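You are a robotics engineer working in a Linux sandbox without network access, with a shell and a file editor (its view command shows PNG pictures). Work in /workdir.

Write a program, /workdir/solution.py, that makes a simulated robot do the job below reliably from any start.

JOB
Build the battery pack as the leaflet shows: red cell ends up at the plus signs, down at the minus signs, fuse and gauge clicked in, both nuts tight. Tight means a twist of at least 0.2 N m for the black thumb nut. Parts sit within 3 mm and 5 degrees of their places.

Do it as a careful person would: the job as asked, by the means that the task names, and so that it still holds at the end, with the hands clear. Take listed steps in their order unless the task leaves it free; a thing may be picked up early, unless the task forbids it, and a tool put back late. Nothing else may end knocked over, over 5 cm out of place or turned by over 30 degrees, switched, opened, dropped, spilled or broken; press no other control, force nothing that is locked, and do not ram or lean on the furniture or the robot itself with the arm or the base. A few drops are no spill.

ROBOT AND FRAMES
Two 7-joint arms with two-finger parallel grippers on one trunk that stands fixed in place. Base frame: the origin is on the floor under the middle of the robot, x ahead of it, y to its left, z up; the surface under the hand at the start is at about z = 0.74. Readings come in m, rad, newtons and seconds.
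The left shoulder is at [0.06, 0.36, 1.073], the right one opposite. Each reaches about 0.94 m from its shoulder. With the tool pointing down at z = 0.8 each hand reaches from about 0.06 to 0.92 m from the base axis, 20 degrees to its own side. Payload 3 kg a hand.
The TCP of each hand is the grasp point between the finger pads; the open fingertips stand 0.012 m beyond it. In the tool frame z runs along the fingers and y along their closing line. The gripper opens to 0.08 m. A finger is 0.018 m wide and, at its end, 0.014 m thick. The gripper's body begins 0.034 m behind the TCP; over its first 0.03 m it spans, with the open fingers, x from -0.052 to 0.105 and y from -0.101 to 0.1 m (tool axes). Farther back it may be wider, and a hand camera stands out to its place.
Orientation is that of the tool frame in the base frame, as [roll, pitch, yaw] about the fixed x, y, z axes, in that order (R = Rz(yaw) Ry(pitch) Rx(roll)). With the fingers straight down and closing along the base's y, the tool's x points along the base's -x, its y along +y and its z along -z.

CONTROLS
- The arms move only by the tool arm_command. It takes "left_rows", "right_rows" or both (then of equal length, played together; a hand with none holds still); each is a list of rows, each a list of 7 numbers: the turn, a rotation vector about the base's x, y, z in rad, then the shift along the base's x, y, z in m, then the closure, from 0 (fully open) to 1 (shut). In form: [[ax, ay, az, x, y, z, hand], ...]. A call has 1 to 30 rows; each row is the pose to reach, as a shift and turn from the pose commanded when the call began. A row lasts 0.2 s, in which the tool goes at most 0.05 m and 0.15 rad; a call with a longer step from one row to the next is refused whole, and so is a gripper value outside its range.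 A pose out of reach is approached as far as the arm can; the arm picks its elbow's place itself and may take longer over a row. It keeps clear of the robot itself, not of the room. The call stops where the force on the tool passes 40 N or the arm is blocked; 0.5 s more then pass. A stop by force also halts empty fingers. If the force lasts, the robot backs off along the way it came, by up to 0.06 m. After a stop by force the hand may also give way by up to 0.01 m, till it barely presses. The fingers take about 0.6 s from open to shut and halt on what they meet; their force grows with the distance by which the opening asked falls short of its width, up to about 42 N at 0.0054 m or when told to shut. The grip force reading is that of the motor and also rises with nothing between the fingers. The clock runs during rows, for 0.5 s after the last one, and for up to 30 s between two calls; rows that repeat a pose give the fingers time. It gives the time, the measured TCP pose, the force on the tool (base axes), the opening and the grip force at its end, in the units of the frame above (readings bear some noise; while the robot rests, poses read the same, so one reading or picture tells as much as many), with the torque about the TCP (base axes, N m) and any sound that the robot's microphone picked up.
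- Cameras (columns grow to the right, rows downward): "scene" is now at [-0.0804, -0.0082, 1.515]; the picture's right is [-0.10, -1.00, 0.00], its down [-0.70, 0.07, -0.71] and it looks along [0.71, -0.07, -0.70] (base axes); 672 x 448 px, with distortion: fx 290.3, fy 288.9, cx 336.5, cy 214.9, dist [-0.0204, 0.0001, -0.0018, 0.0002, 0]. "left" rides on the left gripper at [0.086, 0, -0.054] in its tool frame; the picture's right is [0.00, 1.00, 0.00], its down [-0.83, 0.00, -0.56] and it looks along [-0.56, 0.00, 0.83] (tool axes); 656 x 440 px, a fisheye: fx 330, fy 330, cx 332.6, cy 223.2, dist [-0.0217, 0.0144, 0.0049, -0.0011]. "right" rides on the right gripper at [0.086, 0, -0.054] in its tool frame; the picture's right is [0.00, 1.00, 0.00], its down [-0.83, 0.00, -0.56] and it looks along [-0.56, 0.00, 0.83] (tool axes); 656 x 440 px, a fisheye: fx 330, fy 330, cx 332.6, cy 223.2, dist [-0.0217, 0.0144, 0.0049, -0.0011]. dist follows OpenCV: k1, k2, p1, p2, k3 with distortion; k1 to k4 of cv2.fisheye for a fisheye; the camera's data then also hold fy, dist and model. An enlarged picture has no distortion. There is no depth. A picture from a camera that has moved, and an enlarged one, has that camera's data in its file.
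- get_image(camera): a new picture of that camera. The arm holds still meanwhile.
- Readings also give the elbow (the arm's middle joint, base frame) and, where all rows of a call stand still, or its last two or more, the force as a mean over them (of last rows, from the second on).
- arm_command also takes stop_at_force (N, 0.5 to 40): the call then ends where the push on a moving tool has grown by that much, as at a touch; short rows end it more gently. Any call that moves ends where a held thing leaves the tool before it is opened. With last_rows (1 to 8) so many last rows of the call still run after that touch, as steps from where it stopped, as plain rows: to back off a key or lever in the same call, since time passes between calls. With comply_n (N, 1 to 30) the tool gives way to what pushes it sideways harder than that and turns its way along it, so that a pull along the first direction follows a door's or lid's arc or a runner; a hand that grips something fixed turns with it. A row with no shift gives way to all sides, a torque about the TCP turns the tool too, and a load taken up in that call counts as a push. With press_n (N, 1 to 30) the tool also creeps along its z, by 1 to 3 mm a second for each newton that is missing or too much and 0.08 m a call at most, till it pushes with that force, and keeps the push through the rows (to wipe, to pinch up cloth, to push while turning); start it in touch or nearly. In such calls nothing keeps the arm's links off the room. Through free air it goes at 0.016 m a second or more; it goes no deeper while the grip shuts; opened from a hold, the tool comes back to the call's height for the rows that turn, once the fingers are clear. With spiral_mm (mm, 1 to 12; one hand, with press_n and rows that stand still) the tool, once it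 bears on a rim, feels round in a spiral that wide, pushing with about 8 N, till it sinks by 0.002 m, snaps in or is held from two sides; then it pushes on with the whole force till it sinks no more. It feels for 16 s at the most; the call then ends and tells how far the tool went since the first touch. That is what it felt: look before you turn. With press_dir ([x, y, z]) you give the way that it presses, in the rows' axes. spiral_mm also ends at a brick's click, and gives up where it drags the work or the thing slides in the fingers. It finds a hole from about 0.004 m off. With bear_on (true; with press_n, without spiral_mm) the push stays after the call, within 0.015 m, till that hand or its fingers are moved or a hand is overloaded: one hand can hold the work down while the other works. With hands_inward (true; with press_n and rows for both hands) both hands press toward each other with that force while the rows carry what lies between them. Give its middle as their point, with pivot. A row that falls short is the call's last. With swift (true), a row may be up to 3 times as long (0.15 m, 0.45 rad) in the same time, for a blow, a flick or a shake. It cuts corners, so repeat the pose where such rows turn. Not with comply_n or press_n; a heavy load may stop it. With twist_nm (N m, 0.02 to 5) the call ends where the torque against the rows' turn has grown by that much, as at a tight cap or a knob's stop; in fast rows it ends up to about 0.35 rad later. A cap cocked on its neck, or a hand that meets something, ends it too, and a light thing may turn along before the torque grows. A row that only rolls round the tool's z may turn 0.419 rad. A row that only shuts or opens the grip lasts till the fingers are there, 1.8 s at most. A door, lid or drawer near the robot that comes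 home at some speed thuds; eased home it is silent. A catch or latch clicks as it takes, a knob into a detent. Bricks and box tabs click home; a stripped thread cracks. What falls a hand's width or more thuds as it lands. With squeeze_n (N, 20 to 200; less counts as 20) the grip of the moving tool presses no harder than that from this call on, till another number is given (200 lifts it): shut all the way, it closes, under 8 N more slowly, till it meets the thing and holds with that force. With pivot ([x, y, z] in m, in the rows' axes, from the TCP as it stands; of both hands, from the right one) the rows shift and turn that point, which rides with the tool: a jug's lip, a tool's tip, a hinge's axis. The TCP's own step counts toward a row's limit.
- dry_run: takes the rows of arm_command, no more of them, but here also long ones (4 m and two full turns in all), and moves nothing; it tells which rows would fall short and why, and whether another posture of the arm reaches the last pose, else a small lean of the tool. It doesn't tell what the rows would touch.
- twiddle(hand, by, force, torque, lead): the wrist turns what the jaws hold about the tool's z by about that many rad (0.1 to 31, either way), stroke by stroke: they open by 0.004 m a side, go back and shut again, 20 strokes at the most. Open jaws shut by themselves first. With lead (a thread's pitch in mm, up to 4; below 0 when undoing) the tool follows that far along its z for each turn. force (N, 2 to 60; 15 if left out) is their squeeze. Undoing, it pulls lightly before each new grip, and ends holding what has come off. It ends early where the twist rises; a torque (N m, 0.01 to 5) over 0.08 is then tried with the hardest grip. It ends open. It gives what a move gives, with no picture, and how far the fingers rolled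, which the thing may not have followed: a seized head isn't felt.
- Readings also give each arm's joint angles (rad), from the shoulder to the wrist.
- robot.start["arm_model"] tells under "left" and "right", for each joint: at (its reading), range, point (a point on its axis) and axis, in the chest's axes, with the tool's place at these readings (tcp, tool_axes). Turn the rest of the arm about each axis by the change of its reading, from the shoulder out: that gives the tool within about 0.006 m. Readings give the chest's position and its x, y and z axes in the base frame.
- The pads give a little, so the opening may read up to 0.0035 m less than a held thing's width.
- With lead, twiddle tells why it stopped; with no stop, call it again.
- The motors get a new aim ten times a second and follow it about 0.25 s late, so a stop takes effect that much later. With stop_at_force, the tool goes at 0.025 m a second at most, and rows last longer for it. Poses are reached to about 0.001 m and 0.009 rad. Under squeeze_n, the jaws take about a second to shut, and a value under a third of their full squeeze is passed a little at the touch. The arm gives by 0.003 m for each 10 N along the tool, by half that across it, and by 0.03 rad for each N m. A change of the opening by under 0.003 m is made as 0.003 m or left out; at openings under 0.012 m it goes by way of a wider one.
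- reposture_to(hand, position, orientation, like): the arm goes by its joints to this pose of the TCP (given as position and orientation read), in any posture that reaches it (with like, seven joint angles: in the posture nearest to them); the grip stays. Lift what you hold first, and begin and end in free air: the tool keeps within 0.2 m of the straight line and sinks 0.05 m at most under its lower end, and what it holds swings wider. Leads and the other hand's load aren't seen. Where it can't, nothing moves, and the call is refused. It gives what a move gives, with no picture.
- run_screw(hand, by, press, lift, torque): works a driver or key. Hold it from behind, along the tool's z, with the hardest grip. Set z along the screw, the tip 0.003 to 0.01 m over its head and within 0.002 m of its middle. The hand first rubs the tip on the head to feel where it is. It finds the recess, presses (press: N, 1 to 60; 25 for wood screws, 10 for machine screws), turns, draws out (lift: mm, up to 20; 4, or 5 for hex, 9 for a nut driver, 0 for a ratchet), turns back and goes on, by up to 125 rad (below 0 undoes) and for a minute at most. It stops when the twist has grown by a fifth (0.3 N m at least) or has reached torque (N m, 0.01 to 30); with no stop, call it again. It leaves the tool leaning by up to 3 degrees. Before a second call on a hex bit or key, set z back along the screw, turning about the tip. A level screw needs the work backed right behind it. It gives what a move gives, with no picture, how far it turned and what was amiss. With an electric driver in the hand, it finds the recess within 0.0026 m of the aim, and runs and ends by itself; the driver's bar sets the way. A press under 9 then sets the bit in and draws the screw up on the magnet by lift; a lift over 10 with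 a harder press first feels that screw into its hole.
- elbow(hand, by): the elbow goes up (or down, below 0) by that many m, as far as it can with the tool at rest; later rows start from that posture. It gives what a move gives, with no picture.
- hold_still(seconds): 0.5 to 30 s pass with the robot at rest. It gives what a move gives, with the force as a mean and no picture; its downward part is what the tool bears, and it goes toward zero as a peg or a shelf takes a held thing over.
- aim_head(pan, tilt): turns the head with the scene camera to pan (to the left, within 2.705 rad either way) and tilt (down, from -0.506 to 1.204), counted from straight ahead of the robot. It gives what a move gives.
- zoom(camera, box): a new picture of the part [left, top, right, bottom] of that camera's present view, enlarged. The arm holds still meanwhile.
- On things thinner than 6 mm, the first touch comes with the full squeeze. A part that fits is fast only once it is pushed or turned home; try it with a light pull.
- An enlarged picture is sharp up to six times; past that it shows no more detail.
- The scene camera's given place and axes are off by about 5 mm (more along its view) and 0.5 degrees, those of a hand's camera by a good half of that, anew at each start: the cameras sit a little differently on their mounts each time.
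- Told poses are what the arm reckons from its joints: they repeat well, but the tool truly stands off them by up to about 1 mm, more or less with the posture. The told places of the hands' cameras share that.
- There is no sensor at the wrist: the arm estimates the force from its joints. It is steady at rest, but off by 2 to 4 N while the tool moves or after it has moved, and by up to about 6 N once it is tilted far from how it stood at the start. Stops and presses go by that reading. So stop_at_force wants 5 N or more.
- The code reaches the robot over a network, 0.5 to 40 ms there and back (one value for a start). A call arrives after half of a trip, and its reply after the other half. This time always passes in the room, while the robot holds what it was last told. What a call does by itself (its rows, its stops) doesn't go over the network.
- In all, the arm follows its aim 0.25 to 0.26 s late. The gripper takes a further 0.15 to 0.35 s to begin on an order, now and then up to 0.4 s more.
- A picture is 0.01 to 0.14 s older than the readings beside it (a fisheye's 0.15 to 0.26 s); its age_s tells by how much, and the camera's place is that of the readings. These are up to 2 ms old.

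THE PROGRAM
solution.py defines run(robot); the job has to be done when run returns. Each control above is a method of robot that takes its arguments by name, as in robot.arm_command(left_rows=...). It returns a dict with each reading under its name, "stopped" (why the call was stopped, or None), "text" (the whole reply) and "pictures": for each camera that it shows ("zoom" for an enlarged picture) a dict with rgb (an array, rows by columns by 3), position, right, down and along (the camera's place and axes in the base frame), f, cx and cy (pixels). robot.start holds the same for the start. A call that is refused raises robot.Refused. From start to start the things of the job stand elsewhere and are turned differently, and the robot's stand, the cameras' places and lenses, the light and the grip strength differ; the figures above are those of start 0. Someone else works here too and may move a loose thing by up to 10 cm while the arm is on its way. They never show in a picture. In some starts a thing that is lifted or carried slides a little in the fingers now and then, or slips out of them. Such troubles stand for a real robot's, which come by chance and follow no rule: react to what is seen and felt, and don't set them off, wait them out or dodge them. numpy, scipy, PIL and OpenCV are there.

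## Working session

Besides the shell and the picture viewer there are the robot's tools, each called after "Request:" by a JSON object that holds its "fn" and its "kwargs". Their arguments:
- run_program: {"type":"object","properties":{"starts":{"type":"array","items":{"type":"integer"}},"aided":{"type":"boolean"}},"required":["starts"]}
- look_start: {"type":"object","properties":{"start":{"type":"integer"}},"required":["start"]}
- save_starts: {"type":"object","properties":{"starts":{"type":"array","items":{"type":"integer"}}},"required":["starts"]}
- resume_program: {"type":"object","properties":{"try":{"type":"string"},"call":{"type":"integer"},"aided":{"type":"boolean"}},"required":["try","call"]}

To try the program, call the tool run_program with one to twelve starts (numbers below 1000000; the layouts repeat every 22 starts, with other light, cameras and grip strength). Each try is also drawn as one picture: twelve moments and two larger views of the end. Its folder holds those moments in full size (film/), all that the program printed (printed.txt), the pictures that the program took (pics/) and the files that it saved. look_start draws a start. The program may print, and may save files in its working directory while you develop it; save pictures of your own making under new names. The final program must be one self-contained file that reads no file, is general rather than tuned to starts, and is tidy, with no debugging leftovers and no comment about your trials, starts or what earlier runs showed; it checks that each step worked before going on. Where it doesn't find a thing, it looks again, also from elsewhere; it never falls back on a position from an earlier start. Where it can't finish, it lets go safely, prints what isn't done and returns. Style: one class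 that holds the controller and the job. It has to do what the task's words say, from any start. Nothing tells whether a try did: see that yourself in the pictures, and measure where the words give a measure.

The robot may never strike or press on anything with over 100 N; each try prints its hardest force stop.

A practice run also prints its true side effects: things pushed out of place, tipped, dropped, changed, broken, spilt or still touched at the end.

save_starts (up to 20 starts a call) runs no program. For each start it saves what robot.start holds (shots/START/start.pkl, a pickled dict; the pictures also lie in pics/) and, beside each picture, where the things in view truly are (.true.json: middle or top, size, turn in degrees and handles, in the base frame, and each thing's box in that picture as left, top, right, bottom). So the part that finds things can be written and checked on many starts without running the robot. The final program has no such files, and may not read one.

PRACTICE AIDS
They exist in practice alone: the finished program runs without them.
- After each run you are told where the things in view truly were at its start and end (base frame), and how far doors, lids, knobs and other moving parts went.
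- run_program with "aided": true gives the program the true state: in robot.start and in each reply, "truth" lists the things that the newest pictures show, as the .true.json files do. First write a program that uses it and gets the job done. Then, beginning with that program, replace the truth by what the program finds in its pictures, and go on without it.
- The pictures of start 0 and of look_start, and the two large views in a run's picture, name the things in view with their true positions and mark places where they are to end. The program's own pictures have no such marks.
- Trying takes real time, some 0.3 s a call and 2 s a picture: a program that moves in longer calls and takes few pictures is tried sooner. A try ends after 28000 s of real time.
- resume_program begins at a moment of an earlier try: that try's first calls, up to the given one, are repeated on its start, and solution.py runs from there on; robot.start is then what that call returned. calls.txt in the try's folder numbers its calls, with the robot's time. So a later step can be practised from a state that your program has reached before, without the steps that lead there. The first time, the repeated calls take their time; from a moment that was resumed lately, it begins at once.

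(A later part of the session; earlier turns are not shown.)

```bash
cd /workdir && cat src/c_robot.py
```

```text
class PackBuilder:
    """Finds the kit with the hand cameras, plans grips round what stands in the way, and builds the pack."""

    SIDES = {"left": 1, "right": -1}
    OTHER = {"left": "right", "right": "left"}
    CORNER, CELLS = np.array([0.2, -0.95]), (1050, 1700)    # the relief's corner, and its cells of 1 mm

    def __init__(self, robot):
        self.robot, self.now = robot, robot.start
        self.models = make_models()
        self.kinds = make_kinds(self.models)
        self.finger = shape([(solid, ANY, None) for solid in FINGER])
        self.palm = shape([(solid, ANY, None) for solid in PALM[:1]], spacing=50)
        self.finger_skin = skin([solid * MM for solid in FINGER], 4.5 * MM)
        self.palm_skin = np.vstack([skin([solid * MM for solid in PALM[:4]], 10 * MM),
                                    skin([solid * MM for solid in PALM[4:]], 25 * MM)])
        for kind, facts in self.kinds.items():
            self.prepare(kind, facts)
        self.aim = {hand: self.tool(hand) for hand in self.SIDES}
        self.closure = dict.fromkeys(self.SIDES, 0.0)
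        self.lens = {hand: robot.start["pictures"][hand] for hand in self.SIDES}
        self.mount = {hand: inverse(self.tool(hand)) @ self.told_pose(self.lens[hand]) for hand in self.SIDES}
        self.skew = {hand: pose() for hand in self.SIDES}
        self.arrivals = dict.fromkeys(self.SIDES, 1)
        self.held = dict.fromkeys(self.SIDES)
        self.holder, self.scenery, self.parts, self.mat_colour = None, [], [], {}

    def sift(self, kind, grips, firm=0):
        """Keeps the grips in which the hand clears the part itself; all but the first few are weak ones."""
        frames, widths, costs = map(np.array, zip(*grips))
        points = carry(frames, self.palm_skin[self.palm_skin[:, 2] > -0.06])
        clear = (widths < 0.08 - PLAY) & np.all([(points @ planes[:, :3].T + planes[:, 3]).max(2).min(1) > 3 * MM
                                                 for planes in self.models[kind]["planes"][:2]], 0)
        return dict(frames=frames[clear], widths=widths[clear], costs=costs[clear], weak=np.flatnonzero(clear) >= firm)

    def prepare(self, kind, facts):
        """Notes a part's grips and measures."""
        model = self.models[kind]
        facts["grips"] = self.sift(kind, facts["firm"] + facts.get("weak", []), len(facts["firm"]))
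        facts.update({name: self.sift(kind, facts[name]) for name in ("rough", "touch") if name in facts})
        facts["spins"] = spun(np.arange(facts["turns"]) * 360 / facts["turns"])
        facts["skin"] = skin([corners[::1 + len(corners) // 24] for corners in model["corners"]], 10 * MM)
        facts["middle"] = (model["extent"].min(0) + model["extent"].max(0)) / 2
        facts["radius"] = np.linalg.norm(model["extent"] - facts["middle"], axis=1).max()

    # ------------------------------------------------------------ the robot

    def call(self, control, **arguments):
        reply = getattr(self.robot, control)(**arguments)
        if "left_position" in reply:
            self.now = reply
        return reply

    def tool(self, hand):
        return pose(self.now[hand + "_position"], Rotation.from_euler("xyz", self.now[hand + "_orientation"]).as_matrix())

    def opening(self, hand):
        return self.now[hand + "_width"]

    def force(self, hand):
        return np.array(self.now[hand + "_ft_force"])

    def shoulder(self, hand):
        return np.array([0.06, 0.36 * self.SIDES[hand], 1.073])

    def rows(self, hand, poses):
        start = self.aim[hand]
        return [[*map(float, turn_of(goal[:3, :3] @ start[:3, :3].T)), *map(float, goal[:3, 3] - start[:3, 3]),
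                 self.closure[hand]] for goal in poses]

    def play(self, hand, poses, **options):
        """Takes the tool through these poses, one a row; returns why it was stopped, or None."""
        poses = list(poses)
        while poses:
            turned = np.linalg.norm(turn_of(np.array(poses[:30])[:, :3, :3] @ self.aim[hand][:3, :3].T), axis=1)
            count = max(1, np.argmax(np.append(turned > 2.8, True)))
            reply = self.call("arm_command", **{hand + "_rows": self.rows(hand, poses[:count])}, **options)
            self.aim[hand], poses = poses[count - 1], poses[count:]
            miss = inverse(self.aim[hand]) @ self.tool(hand)
            give = (3 + np.linalg.norm(self.force(hand))) * MM
            if reply["stopped"] or "press_n" in options or np.linalg.norm(miss[:3, 3]) > give \
                    or np.linalg.norm(turn_of(miss)) > 0.04:
                self.aim[hand], self.arrivals[hand] = self.tool(hand), 0 if "press_n" in options else 2
            if reply["stopped"] and self.held[hand] and "left the tool" in reply["stopped"]:
                raise RuntimeError(f"the {self.held[hand][0]['kind']} slipped out of the fingers")
            if reply["stopped"]:
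                return reply["stopped"]
        return None

    def settle(self, hand):
        """In free air the readings scatter about the commanded pose, so their mean tells where that is."""
        self.arrivals[hand] += 1
        miss = inverse(self.aim[hand]) @ self.tool(hand)
        share = 1 / self.arrivals[hand]
        self.aim[hand] = self.aim[hand] @ pose(share * miss[:3, 3], turn(share * turn_of(miss)))

    def straight(self, start, goal, step=0.04):
        """The poses of a straight move."""
        shift, angle = goal[:3, 3] - start[:3, 3], turn_of(goal[:3, :3] @ start[:3, :3].T)
        count = int(max(np.linalg.norm(shift) / step, np.linalg.norm(angle) / 0.13)) + 1
        shares = np.arange(1, count + 1)[:, None] / count
        return list(pose(start[:3, 3] + shares * shift, turn(shares * angle) @ start[:3, :3]))

    def glide(self, hand, goal, step=0.04, rest=0, **options):
        return self.play(hand, self.straight(self.aim[hand], goal, step) + [goal] * rest, **options)

    def set_jaws(self, hand, opening):
        self.closure[hand] = float(np.clip(1 - opening / 0.08, 0, 1))
        self.play(hand, [self.aim[hand]])

    @staticmethod
    def told_pose(picture):
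        left, _, right = np.linalg.svd(np.array([picture["right"], picture["down"], picture["along"]]).T)
        return pose(picture["position"], left @ right)

    def eye(self, hand, tools):
        return tools @ self.mount[hand] @ self.skew[hand]

    def snap(self, hand, point, radius):
        """An undistorted picture of what lies within radius of point."""
        lens, local = self.lens[hand], carry(inverse(self.eye(hand, self.tool(hand))), point)
        size = np.array(lens["rgb"].shape[1::-1], float)
        centre = [lens["cx"], lens["cy"]] + lens["f"] * unit(local[:2]) * np.arccos(unit(local)[2])
        half = np.clip(lens["f"] * np.arctan(radius / np.linalg.norm(local)), 45, size[1] / 2 - 1)
        centre = np.clip(centre, half, size - half)
        picture = self.call("zoom", camera=hand, box=[*map(float, centre - half), *map(float, centre + half)])
        return self.view_of(hand, picture["pictures"]["zoom"])

    def view_of(self, hand, picture):
        told, tool = self.told_pose(picture), self.tool(hand)
        fingers = [(self.finger, tool @ side @ pose(Y * self.opening(hand) / 2)) for side in spun([0, 180])]
        return dict(hand=hand, told=told, pose=told @ self.skew[hand], tool=tool, f=picture["f"],
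                    centre=np.array([picture["cx"], picture["cy"]]), screens=fingers + [(self.palm, tool)],
                    log=np.log(picture["rgb"].astype(np.float32) + 12))

    # ------------------------------------------------------------ reach and clearance

    def strain(self, hand, tools, margin=6 * MM, most_roll=70):
        """How ill the arm takes each of these tool poses with its elbow up; infinite if it can't."""
        along = tools[:, :3, 2]
        flange = tools[:, :3, 3] - 0.207 * along - self.shoulder(hand)
        offset = 0 * along
        for _ in range(4):
            wrist = flange - 0.088 * offset
            span, outward = np.linalg.norm(wrist, axis=1), unit(wrist * [1, 1, 0])
            pitch = (np.arccos(np.clip((span ** 2 + 0.0476) / (0.7856 * span), -1, 1))
                     - np.arcsin(wrist[:, 2] / span) + 0.2116)
            forearm = outward * np.cos(pitch)[:, None] - np.outer(np.sin(pitch), Z)
            normal, hinge = np.cross(Z, outward), np.cross(forearm, along)
            bend = (hinge * normal).sum(1)
            hinge = unit(hinge * np.sign(bend)[:, None] + 0.15 * normal)
            offset = unit(np.cross(along, hinge))
        spare = 0.7194 - np.linalg.norm(flange - 0.088 * offset, axis=1)
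        roll = np.arccos(np.clip((hinge * normal).sum(1), -1, 1))
        twist = np.arctan2(-(offset * tools[:, :3, 1]).sum(1), -(offset * tools[:, :3, 0]).sum(1))
        twist = wrapped(twist + self.SIDES[hand] * 45 * DEG)
        roll, twist = roll / DEG, abs(twist) / DEG
        cost = (np.maximum(0, (22 * MM - spare) / (16 * MM)) ** 2 + np.minimum(0, (bend + 0.25) / 0.15) ** 2
                + (roll / 85) ** 2 + (roll / 65) ** 8 + 0.3 * (twist / 150) ** 4 + (twist / 152) ** 20)
        return np.where((spare > margin) & (bend > -0.48) & (roll < most_roll) & (twist < 152), cost, np.inf)

    def raise_relief(self, heights, model, place):
        """Raises the heights to the top of a model."""
        for corners in model["corners"]:
            corners = carry(place, corners)
            planes = np.unique(ConvexHull(corners).equations.round(5), axis=0)
            planes[:, 3] -= 0.5 * MM * np.linalg.norm(planes[:, :2], axis=1)
            low = np.clip((corners[:, :2].min(0) - self.CORNER) / MM - 1, 0, self.CELLS).astype(int)
            high = np.clip((corners[:, :2].max(0) - self.CORNER) / MM + 3, 0, self.CELLS).astype(int)
            x, y = (self.CORNER[k] + MM * np.arange(low[k], high[k]) for k in (0, 1))
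            top, bottom = np.full((len(x), len(y)), np.inf), np.full((len(x), len(y)), -np.inf)
            for a, b, c, d in planes:
                level = -(a * x[:, None] + b * y + d) / (c if abs(c) > 1e-6 else 1e-6)
                top, bottom = (top, np.maximum(bottom, level)) if c < -1e-6 else (np.minimum(top, level), bottom)
            patch = heights[low[0]:high[0], low[1]:high[1]]
            patch[:] = np.maximum(patch, np.where(top >= bottom, np.minimum(top, corners[:, 2].max()), 0))

    def relief(self, without=(), extra=()):
        """Maps of the height of all that stands on the table, widened by nothing, 1, 5 and 14 mm."""
        heights = self.ground.copy()
        for model, place in [self.item(part) for part in self.parts
                             if not any(part is other for other in without)] + list(extra):
            self.raise_relief(heights, model, place)
        return {reach: cv2.dilate(heights, cv2.getStructuringElement(cv2.MORPH_ELLIPSE, (2 * reach + 1,) * 2))
                for reach in (0, 1, 5, 14)}

    def height(self, heights, points):
        index = np.clip((points[..., :2] - self.CORNER) / MM + 0.5, 0, np.subtract(self.CELLS, 1)).astype(int)
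        return heights[index[..., 0], index[..., 1]]

    def gap(self, heights, frames, points):
        """For each frame, the least height of these points in it over a map."""
        world = carry(frames, points)
        return (world[..., 2] - self.height(heights, world)).min(-1)

    def finger_points(self, openings):
        one = self.finger_skin + np.multiply.outer(openings, Y / 2)[..., None, :]
        return np.concatenate([one, one * [1, -1, 1]], -2)

    def crowding(self, relief, tools, openings):
        """How near the hand comes to things at each of these poses; infinite if it touches them."""
        cost = np.zeros(len(tools))
        for chunk in np.array_split(np.arange(len(tools)), len(tools) // 500 + 1):
            for palm, reach, least, price in ((False, 1, 0.2, np.inf), (True, 5, 2, np.inf), (False, 5, 0, 0.7),
                                              (True, 14, 6, 0.5)):
                chunk = chunk[np.isfinite(cost[chunk])]
                points = self.palm_skin if palm else self.finger_points(openings[chunk])
                cost[chunk[self.gap(relief[reach], tools[chunk], points) < least * MM]] += price
        return cost

    # ------------------------------------------------------------ moving through the room

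    def route(self, hand, goal, relief, opening, start=None):
        """Poses that lead up from the start, over all that is in the way and down to the goal; None if none do."""
        start = self.aim[hand] if start is None else start
        points = np.vstack([self.finger_points(opening), self.palm_skin])
        if self.held[hand]:
            part, grip = self.held[hand]
            points = np.vstack([points, carry(inverse(grip), self.kinds[part["kind"]]["skin"])])
        swings, yaws = zip(*map(swing_and_yaw, (start, goal)))
        middles = [np.arctan2(*(end[:3, 3] - self.shoulder(hand))[1::-1]) - self.SIDES[hand] * 45 * DEG
                   for end in (start, goal)]
        yaws = [middle + wrapped(yaw - middle) for yaw, middle in zip(yaws, middles)]
        share = np.linspace(0, 1, 61)
        bump = np.minimum(1, 4 * np.minimum(share, 1 - share))
        near = np.linalg.norm(goal[:2, 3] - start[:2, 3]) < 0.05 and abs(yaws[1] - yaws[0]) < 0.5
        for most_roll, (pull, righting) in product((70, 90), (
                (0, 0), (0.04, 0), (0.09, 0), (0, 0.7), (0.09, 0.7), (0.16, 0), (0.16, 0.7), (0.25, 0.7))):
            places = start[:3, 3] + np.outer(share, goal[:3, 3] - start[:3, 3])
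            places += (pull * bump)[:, None] * unit((self.shoulder(hand) - places) * [1, 0.5, 0])
            swing = (swings[0] + np.outer(share, swings[1] - swings[0])) * (1 - righting * bump)[:, None]
            path = pose(places, attitude(swing, yaws[0] + share * (yaws[1] - yaws[0])))
            lift = 10 * MM - self.gap(relief[14], path, points)
            if not near:
                lift = np.maximum(lift, MAT_TOP + 0.075 - carry(path, points)[..., 2].min(1))
            path[:, 2, 3] = self.envelope(share, places[:, 2] + np.maximum(lift, 0))
            if path[:, 2, 3].max() < max(start[2, 3], goal[2, 3], 0.97) + 0.03 \
                    and np.isfinite(self.strain(hand, path[2:-2], 2 * MM, most_roll)).all():
                steps = np.maximum(np.linalg.norm(np.diff(path[:, :3, 3], axis=0), axis=1) / 0.042, np.linalg.norm(
                    turn_of(path[1:, :3, :3] @ path[:-1, :3, :3].transpose(0, 2, 1)), axis=1) / 0.13)
                length = np.append(0, np.cumsum(steps + 1e-6))
                marks = np.interp(np.linspace(0, length[-1], int(length[-1]) + 2)[1:], length, np.arange(61))
                index = np.minimum(marks.astype(int), 59)
                over = [nudged(path[k], (mark - k) * np.append(path[k + 1, :3, 3] - path[k, :3, 3], turn_of(
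                    path[k + 1, :3, :3] @ path[k, :3, :3].T))) for k, mark in zip(index, marks)]
                up = self.straight(start, path[0]) + [path[0]] if path[0, 2, 3] > start[2, 3] + MM else []
                down = [path[-1]] + self.straight(path[-1], goal) if path[-1, 2, 3] > goal[2, 3] + MM else []
                return up + over + down
        return None

    @staticmethod
    def envelope(share, heights):
        """The lowest arch that lies over all the heights."""
        hull = ConvexHull(np.stack([np.append(share, [0, 1]), np.append(heights, [0, 0])], 1))
        index = np.sort(hull.vertices[hull.vertices < len(share)])
        return np.interp(share, share[index], heights[index])

    def home(self, hand):
        limit = -1 if self.holder is None else round(self.holder[1, 3] - WALL + 0.15, 1)
        return pose((0.42, max(limit, 0.42 * self.SIDES[hand]), 1.03), DOWN)

    def swivel(self, hand):
        """How far the elbow has swung from its highest place, round the line from shoulder to wrist."""
        tool, upper = self.tool(hand), self.now[hand + "_elbow"] - self.shoulder(hand)
        line = unit(tool[:3, 3] - 0.207 * tool[:3, 2] - self.shoulder(hand))
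        level = unit(np.cross(Z, line))
        return abs(np.arctan2(upper @ level, upper @ np.cross(line, level)))

    def wound(self, hand):
        """How far the upper arm has rolled; left to grow, this turns the shoulder over and the elbow out."""
        return abs(self.now[hand + "_joint angles"][2])

    def retire(self, hand):
        """Takes a hand out of the way, and unwinds its arm there."""
        if np.linalg.norm(self.aim[hand] - self.home(hand)) > 0.05:
            self.travel(hand, self.home(hand))
        if self.wound(hand) > 0.7:
            self.call("reposture_to", hand=hand, position=list(self.now[hand + "_position"]),
                      orientation=list(self.now[hand + "_orientation"]), like=[0, -0.5, 0, 2.7, 0, 1, 0])
            self.aim[hand], self.arrivals[hand] = self.tool(hand), 1

    def follow(self, hand, poses):
        """Goes along a route in short stretches, and raises the elbow whenever it begins to stray sideways."""
        poses = poses + poses[-1:] * 2
        for stretch in np.array_split(poses, max(1, len(poses) // 4)):
            stop = self.play(hand, stretch)
            if stop:
                raise RuntimeError(f"the {hand} hand was stopped on its way: {stop}")
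            if self.wound(hand) > 0.45 or self.swivel(hand) > 28 * DEG:
                self.call("elbow", hand=hand, by=0.1)
                self.aim[hand], self.arrivals[hand] = self.tool(hand), 1
        if np.any(self.aim[hand] != poses[-1]):
            self.glide(hand, poses[-1], rest=2)

    def travel(self, hand, goal, opening=None):
        """Moves a hand, and what it holds, to a pose in free air; the other hand gets out of the way first."""
        if np.linalg.norm(goal - self.home(hand)) > 1e-6:
            self.retire(self.OTHER[hand])
            if self.wound(hand) > 1.15:
                self.retire(hand)
        relief = self.relief([self.held[hand][0]] if self.held[hand] else [])
        widest = max(self.opening(hand), opening or 0)
        poses = self.route(hand, goal, relief, widest)
        if poses is None:
            legs = [self.route(hand, self.home(hand), relief, widest),
                    self.route(hand, goal, relief, widest, self.home(hand))]
            if None in legs:
                raise RuntimeError(f"no way for the {hand} hand")
            poses = legs[0] + legs[1]
        if opening is not None:
            self.closure[hand] = float(np.clip(1 - opening / 0.08, 0, 1))
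        self.follow(hand, poses)
        if np.linalg.norm(self.tool(hand)[:3, 3] - goal[:3, 3]) > 12 * MM:
            raise RuntimeError(f"the {hand} hand fell short")
        self.settle(hand)

    def viewpoints(self, hand, point, distance, relief, flattest=32):
        """Tool poses from which the hand's camera looks at a point, with their costs."""
        yaw, pitch = (grid.ravel() for grid in np.meshgrid(np.arange(-180, 180, 15) * DEG,
                                                           np.arange(-24, flattest + 1, 8) * DEG))
        tools = pose(axes=turn(np.outer(yaw, Z)) @ turn(np.outer(-pitch, Y)) @ DOWN)
        eyes = self.eye(hand, tools)
        tools = shifted(tools, point - distance * unit(eyes[:, :3, 2] - 0.12 * eyes[:, :3, 1]) - eyes[:, :3, 3])
        cost = self.strain(hand, tools, 10 * MM)
        points = np.vstack([self.finger_points(0.08), self.palm_skin])
        lowest = carry(tools, points)[..., 2].min(1)
        cost[(self.gap(relief[14], tools, points) < 15 * MM) | (lowest < MAT_TOP + 0.075)] = np.inf
        turned = np.linalg.norm(turn_of(tools[:, :3, :3] @ self.aim[hand][:3, :3].T), axis=1)
        return tools, cost + 0.15 * turned

    def look_from(self, hand, point, radius, distance, sight):
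        """A picture of a point, seen as nearly along sight as the arm allows; None if it can't be seen."""
        tools, cost = self.viewpoints(hand, point, distance, self.relief())
        cost += 6 * np.linalg.norm(unit(point - self.eye(hand, tools)[:, :3, 3]) - unit(np.array(sight)), axis=1)
        if not np.isfinite(cost.min()):
            return None
        self.travel(hand, tools[cost.argmin()], 0.08)
        return self.snap(hand, point, radius)
```

```bash
cd /workdir && cat src/d_vision.py src/f_plan.py
```

```text
    # ------------------------------------------------------------ fitting models to pictures

    @staticmethod
    def pixels(view, points):
        local = carry(inverse(view["pose"]), points)
        return local[..., :2] / np.maximum(local[..., 2:], 1e-3) * view["f"] + view["centre"]

    @staticmethod
    def crossings(planes, eye, points):
        """Where the rays from the eye (0) through the points (1) enter and leave a convex solid."""
        slope = (points - eye) @ planes[:, :3].T
        reach = -(planes[:, :3] @ eye + planes[:, 3] + 0.06 * MM) / np.where(abs(slope) < 1e-12, 1e-12, slope)
        return (np.where(slope <= -1e-12, reach, -np.inf).max(1),
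                np.where(slope > -1e-12, reach, np.inf).min(1))

    def outline(self, model, place, view, others=(), least=0.0):
        """The model's edge samples that the view shows, with their pixels, normals and colour mixes.

        Details narrower than least, or than a few pixels, are left out."""
        eye = carry(inverse(place), view["pose"][:3, 3])
        scale = view["f"] / np.linalg.norm(eye)
        sight = unit(eye - model["point"])
        one, two = (sight * model["face1"]).sum(1), (sight * model["face2"]).sum(1)
        on_rim = (one * two <= 0) & (model["rim"] >= 0)
        mix = np.where(on_rim, model["rim"], np.where(np.minimum(one, two) > 0.2, model["crease"], -1))
        index = np.flatnonzero((mix >= 0) & (model["girth"] > max(least, 3 / scale)))
        points, mix, shown = model["point"][index], mix[index], np.ones(len(index), bool)
        for planes in model["planes"]:
            enter, leave = self.crossings(planes, eye, points)
            shown &= (enter >= leave) | (enter >= 1) | (leave <= 0)
            mix[(enter < leave) & (enter >= 1) & on_rim[index]] = ANY
        world, own = carry(place, points), shown.copy()
        for other, where in [*others, *view["screens"]]:
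            back = inverse(where)
            for planes in other["planes"]:
                enter, leave = self.crossings(planes, carry(back, view["pose"][:3, 3]), carry(back, world))
                shown &= (enter >= leave) | (enter >= 0.99) | (leave <= 0)
        pixel = self.pixels(view, world)
        along = self.pixels(view, carry(place, points + MM * model["tangent"][index])) - pixel
        outward = self.pixels(view, carry(place, points + 0.1 * MM * unit(model["out"][index]))) - pixel
        normal = unit(along[:, ::-1] * [1, -1])
        normal *= np.sign((normal * outward).sum(1))[:, None]
        shown &= ((pixel > 3) & (pixel < np.array(view["log"].shape[1::-1]) - 4)).all(1)
        weight = model["weight"][index] * np.minimum(1, np.linalg.norm(along, axis=1) / (scale * MM)) ** 2
        return dict(point=points[shown], pixel=pixel[shown], normal=normal[shown], mix=mix[shown],
                    weight=weight[shown], scale=scale, seen=weight[shown].sum() / (weight[own].sum() + 1e-9))

    @staticmethod
    def seek_edges(view, line, reach):
        """Adds to each sample the three best edges within reach pixels along its normal."""
        steps = np.arange(-int(reach) - 3, int(reach) + 4)
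        along = line["normal"][:, ::-1] * [1, -1]
        profile = 0
        for aside in (-1.5, 0, 1.5):
            at = ((line["pixel"] + aside * along)[:, None] + steps[:, None] * line["normal"][:, None])
            at = at.astype(np.float32)
            profile = profile + cv2.remap(view["log"], at[..., 0], at[..., 1], cv2.INTER_LINEAR,
                                          borderMode=cv2.BORDER_REPLICATE) / 3
        fall = -ndimage.gaussian_filter1d(profile, 1.0, axis=1, order=1, mode="nearest")
        plain = np.linalg.norm(ndimage.gaussian_filter1d(np.exp(profile), 1.0, axis=1, order=1, mode="nearest"),
                               axis=2)
        strength = np.where((line["mix"] == ANY)[:, None], 0.6 * np.linalg.norm(fall, axis=2),
                            np.einsum("nsc,nc->ns", fall, MIXES[line["mix"]]))
        peak = np.zeros_like(strength)
        peak[:, 2:-2] = np.where((strength >= ndimage.maximum_filter1d(strength, 3, axis=1))
                                 & (strength > 0.02), strength, 0)[:, 2:-2]
        rows = np.arange(len(peak))[:, None]
        best = np.argsort(-peak, axis=1)[:, :3]
        value = peak[rows, best]
        best = np.clip(best, 2, len(steps) - 3)
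        best += np.argmax([plain[rows, best + k] for k in (-1, 0, 1)], axis=0) - 1
        before, here, after = (plain[rows, best + k] for k in (-1, 0, 1))
        offset = np.clip(0.5 * (after - before) / np.maximum(2 * here - before - after, 1e-6), -1, 1)
        line["found"] = np.where(value > 0.25 * value[:, :1], steps[best] + offset, np.inf)
        line["trust"] = np.minimum(1, value / 0.06)

    def adjust(self, scene, spread, reaches, start=None):
        """Finds the numbers for which the (model, place, view, others) of scene(numbers) match their pictures.

        spread tells how far each number may be from zero, reaches how far edges are sought in each round.
        Returns the numbers and the share of the expected edges that was found."""
        numbers = np.zeros(len(spread)) if start is None else np.array(start, float)
        share = 0.0
        for reach in reaches:
            lines = [self.outline(*sight, least=0.7 * reach) for sight in scene(numbers)]
            used = [k for k, line in enumerate(lines) if len(line["point"]) > 3]
            if not used:
                return numbers, 0.0
            for k, sight in enumerate(scene(numbers)):
                if k in used:
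                    self.seek_edges(sight[2], lines[k], max(2.5, max(reach, 0.35 * MM) * lines[k]["scale"]))
            found, trust, weight = (np.concatenate([lines[k][name] for k in used])
                                    for name in ("found", "trust", "weight"))
            scale = np.concatenate([np.full(len(lines[k]["point"]), lines[k]["scale"]) for k in used])

            def offsets(values):
                sights = scene(values)
                return np.concatenate([((self.pixels(sights[k][2], carry(sights[k][1], lines[k]["point"]))
                                         - lines[k]["pixel"]) * lines[k]["normal"]).sum(1) for k in used])

            origin = numbers
            slopes = np.stack([offsets(origin + 1e-5 * axis) / 1e-5 for axis in np.eye(len(spread))], 1)
            rows = np.arange(len(found))
            for tightness in (1.2, 1.0, 0.8, 0.6, 0.5):
                limit = np.maximum(1.6, tightness * reach * scale)
                misses = np.clip(found - (slopes @ (numbers - origin))[:, None], -1e3, 1e3)
                votes = trust * np.maximum(0, 1 - (misses / limit[:, None]) ** 2) ** 2
                choice = votes.argmax(1)
                miss, vote = misses[rows, choice], votes[rows, choice]
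                weighted = slopes.T * (vote * weight / (0.6 * limit) ** 2)
                numbers = numbers + np.linalg.solve(weighted @ slopes + np.diag(1 / np.square(spread)),
                                                    weighted @ miss - numbers / np.square(spread))
            votes = trust * np.maximum(0, 1 - (misses / np.maximum(limit, 0.35 * MM * scale)[:, None]) ** 2) ** 2
            share = votes.max(1) @ weight / weight.sum()
        return numbers, share

    def fit(self, model, place, views, others=(), spread=(8, 8, 2, 3, 3, 10), reach=3, about=None, finest=0.3):
        """Refines a model's place from pictures; spread is in mm and degrees, reach in mm.

        Returns the place with the share of the model's edges that was found."""
        reaches = [r * MM for r in (6, 4, 3, 2, 1.4, 1, 0.6, 0.4, 0.3) if finest <= r <= reach]
        change, share = self.adjust(
            lambda values: [(model, nudged(place, values, about), view, others) for view in views],
            spreads(spread), reaches)
        return nudged(place, change, about), share

    def search(self, model, rest, view, spots, yaws, blur, others=()):
        """Scores a model at each spot by the picture's edges; returns the scores and the best place at each."""
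        scale = view["f"] / np.linalg.norm(spots.mean(0) - view["pose"][:3, 3])
        sigma = max(0.8, blur * scale)
        smooth = cv2.GaussianBlur(view["log"], (0, 0), sigma)
        slopes = np.stack([cv2.Sobel(smooth, cv2.CV_32F, *axis) for axis in ((1, 0), (0, 1))], 2) * sigma / 8
        size = np.array(smooth.shape[1::-1])
        scores, places = np.zeros(len(spots)), pose(spots)
        tiles = np.unique((spots[:, :2] - spots[:, :2].min(0)) // 0.07, axis=0, return_inverse=True)[1].ravel()
        for tile in range(tiles.max() + 1):
            index = np.flatnonzero(tiles == tile)
            middle = spots[index].mean(0)
            for turned in spun(yaws) @ rest:
                line = self.outline(model, shifted(turned, middle), view, others, 2 * blur)
                if line["weight"].sum() < 6:
                    continue
                total = np.cumsum(line["weight"])
                some = np.searchsorted(total, np.linspace(0, total[-1], 91)[:-1] + 1e-6)
                pixel = self.pixels(view, spots[index, None] + carry(turned, line["point"][some]))
                column, row = np.clip(pixel + 0.5, 0, size - 1).astype(int).transpose(2, 0, 1)
                fall = -np.einsum("snkc,nk->snc", slopes[row, column], line["normal"][some])
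                strength = np.where(line["mix"][some] == ANY, 0.4 * np.linalg.norm(fall, axis=2),
                                    np.einsum("snc,nc->sn", fall, MIXES[line["mix"][some]]))
                score = np.tanh(strength / 0.12).mean(1)
                better = score > scores[index]
                scores[index[better]] = score[better]
                places[index[better], :3, :3] = turned[:3, :3]
        return scores, places


    # ------------------------------------------------------------ planning hops

    def handling(self, kind, grips, places, relief, rise=0.05, sweep=0):
        """What it costs to hold a part at each place, and the tool's pose there, by hand, place and grip.

        With sweep, the hand must be able to turn the part through that many degrees there."""
        tools = places[:, None, None] @ self.kinds[kind]["spins"] @ grips["frames"][:, None]
        cost = np.full((2,) + tools.shape[:3], np.inf)
        down = tools[..., 2, 2] < -0.55
        for side, hand in enumerate(self.SIDES):
            cost[side][down] = np.maximum(*(self.strain(hand, shifted(tools[down], up * Z)) for up in (0, rise)))
        some = np.isfinite(cost).any(0)
        openings = np.broadcast_to(grips["widths"][:, None] + PLAY, some.shape)
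        cost[:, some] += self.crowding(relief, tools[some], openings[some])
        cost = ndimage.maximum_filter1d(cost, 1 + sweep * self.kinds[kind]["turns"] // 360, mode="wrap")
        place, grip = np.indices(tools.shape[:2])
        return cost.min(-1), tools[place, grip, cost.argmin(-1)]

    def taking(self, part, grips, relief):
        """Like handling, where the part lies; what has failed before costs more."""
        cost, tools = self.handling(part["kind"], grips, part["place"][None], relief)
        for tool in part["failed"]:
            cost += 2 * np.exp(-np.linalg.norm(tools - tool, axis=(-2, -1)) / 0.3)
        return cost + grips["costs"], tools

    def clearings(self, kind, rests, relief):
        """Free places on the mat where a part can be set down, resting in one of these ways."""
        facts = self.kinds[kind]
        turns = self.holder @ spun(np.arange(0, 360 / facts["turns"], 30))
        level = np.uint8(abs(relief[0] - self.holder[2, 3]) < 1.5 * MM)
        spots = carry(self.holder, np.mgrid[-360:361:10, -170:121:10, 0:1].reshape(3, -1).T * MM)
        local = carry(inverse(self.holder), spots)
        spots = spots[(abs(local[:, 0]) > 0.13) | (local[:, 1] < -0.07)]
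        room = self.height(cv2.distanceTransform(level, cv2.DIST_L2, 5), spots) * MM
        score = np.minimum(room, facts["radius"] + 0.04) - 0.12 * np.linalg.norm(spots[:, :2] - (0.62, 0), axis=1)
        chosen = []
        for _ in range(8):
            chosen.append(spots[score.argmax()])
            score[np.linalg.norm(spots - chosen[-1], axis=1) < 0.06] = -1
        places = np.concatenate([
            pose(np.array(chosen)[:, None] - carry(rest, self.models[kind]["extent"])[:, 2].min() * Z,
                 (turns @ rest)[:, :3, :3]).reshape(-1, 4, 4) for rest in rests])
        on_mat = (self.height(self.floor, carry(places, facts["skin"])) > self.holder[2, 3] - 2 * MM).all(1)
        return places[on_mat & (self.gap(relief[14], places, facts["skin"]) > -1.5 * MM)]

    def nests(self, kind, relief):
        """Places in the foam blocks or the fuse's stand where a part stays upright, each with a cost."""
        if kind == "fuse":
            return [(self.spot(*FUSE_STAND) @ pose(-4 * MM * Z, turn(X * tilt * DEG)) @ pose(7 * MM * Z), abs(tilt) / 4)
                    for tilt in (0, 3, -3, 6, -6)]
        facts = self.kinds[kind]
        empty = [at for at in FOAMS if self.height(relief[14], self.spot(*at)[:3, 3]) < self.holder[2, 3] + 0.024]
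        return [(self.spot(*at, z) @ turned @ rest, 0) for (z, rest), at, turned
                in product(facts.get("nests", ()), empty, spun(np.arange(0, 360 / facts["turns"], 30)))]

    def askew(self, kind, places):
        """By how many degrees a part at each of these places is tilted from the nearest of its proper rests."""
        facts = self.kinds[kind]
        ups = (np.array(facts["rests"] + facts.get("stands", []))[:, None] @ facts["spins"])[..., 2, :3]
        return np.arccos(np.clip((places[..., 2, :3] @ ups.reshape(-1, 3).T).max(-1), -1, 1)) / DEG

    def grabs(self, part):
        """Rough grips across and along a part, whichever way round it lies."""
        kind, axes = part["kind"], pose(axes=part["place"][:3, :3])
        corners, level = carry(axes, self.models[kind]["extent"]) / MM, self.middle(kind, axes)[2] / MM
        angle = cv2.minAreaRect(np.float32(corners[:, :2]))[2]
        return self.sift(kind, [(inverse(axes) @ frame, width, cost + 0.2 * abs(depth - 5))
                                for depth in (8, 5, 3, 1) for frame, width, cost in snatches(
                                    corners, Z, level - depth, (0, 15, -15, 30, -30, 40, -40, 48, -48),
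                                    angles=(angle, angle + 90))])

    def turn_over(self, part):
        """A hop that lays a fallen part on a free spot, as nearly the right way up as the hand can turn it."""
        kind, relief, grips = part["kind"], self.relief([part]), self.grabs(part)
        first, takes = self.taking(part, grips, relief)
        spots = np.unique(self.clearings(kind, [pose()], relief)[:, :2, 3], axis=0)
        yaws, leans = np.mgrid[-180:180:30, -54:55:9].reshape(2, -1) * DEG
        attitudes = pose(axes=turn(np.outer(yaws, Z)) @ turn(np.outer(leans, Y)) @ DOWN)
        options = []
        for side, _, grip in zip(*np.nonzero(np.isfinite(first))):
            hand, hold = list(self.SIDES)[side], inverse(part["place"]) @ takes[side, 0, grip]
            places = attitudes @ inverse(hold)
            tilts = self.askew(kind, places)
            places, tilts = places[tilts < tilts.min() + 12], tilts[tilts < tilts.min() + 12]
            lowest = carry(places, self.models[kind]["extent"])[..., 2].min(1)
            for spot, drop in product(spots[::2], (0, 0.007, 0.015, 0.025)):
                stages = shifted(places, np.append(spot, self.holder[2, 3] + drop) - np.outer(lowest, Z))
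                costs = self.strain(hand, stages @ hold) + self.strain(hand, shifted(stages @ hold, 0.05 * Z))
                costs += first[side, 0, grip] + np.maximum(0, tilts - 10) / 3 + 150 * drop
                options += [(cost, hand, grip, hold, stage) for cost, stage in zip(costs, stages) if cost < np.inf]
        for cost, hand, grip, hold, stage in sorted(options, key=lambda option: option[0])[:8000]:
            if self.crowding(relief, (stage @ hold)[None], grips["widths"][[grip]] + PLAY)[0] < np.inf:
                return dict(part=part, hand=hand, width=grips["widths"][grip], rough=True, cost=cost + 4 * HOP,
                            take=part["place"] @ hold, place=stage, purpose="stage")
        return None

    def plan(self, part, goals, penalties=0.0, aside=None):
        """The best next hop of a part on its way to one of the goals; None if there is no way.

        With aside, which tells the places that may be used, the hop ends on a stage in any case."""
        kind, facts, relief = part["kind"], self.kinds[part["kind"]], self.relief([part])
        grips = facts["grips"]
        first, takes = self.taking(part, grips, relief)
        rough = "rough" in facts and first.min() > 2 * HOP
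        ends, puts = self.handling(kind, grips, goals, relief, *((0.03, STROKE) if kind == "nut" else (0.07, 0)))
        ends += np.reshape(penalties, (-1, 1)) + np.where(grips["weak"], np.inf, 0)
        purposes = ["goal"] * len(goals)
        if aside or (first + ends).min() > HOP:
            clearings = self.clearings(kind, facts.get("stands", facts["rests"]), relief)
            stages, prices = map(np.array, zip(*[(place, kind == "cell") for place in clearings] + self.nests(kind, relief)))
            nests = np.arange(len(stages)) >= len(clearings)
            stops, rests = self.handling(kind, grips, stages, relief)
            onward = np.full((len(stages), 1), np.inf)
            for _ in range(3):
                ending = np.concatenate([ends, stops + onward], 1).min(1, keepdims=True)
                onward = (HOP + prices + (stops + grips["costs"] + ending).min((0, 2)))[:, None]
            if aside:
                onward = np.where(aside(stages)[:, None], np.minimum(onward, 30), np.inf)
            if rough:
                grips, onward[nests] = facts["rough"], np.inf
                first, takes = self.taking(part, grips, relief)
                stops, rests = self.handling(kind, grips, stages, relief)
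            direct = not (aside or rough)
            purposes = purposes * direct + ["nest" if nest else "stage" for nest in nests]
            ends = np.concatenate([ends] * direct + [stops + onward], 1)
            puts = np.concatenate([puts] * direct + [rests], 1)
        total = first + ends
        if not np.isfinite(total).any():
            return None
        side, place, grip = np.unravel_index(total.argmin(), total.shape)
        take, put = takes[side, 0, grip], puts[side, place, grip]
        return dict(part=part, hand=list(self.SIDES)[side], width=grips["widths"][grip], rough=rough, cost=total.min(),
                    take=take, place=put @ inverse(take) @ part["place"], purpose=purposes[place])
```

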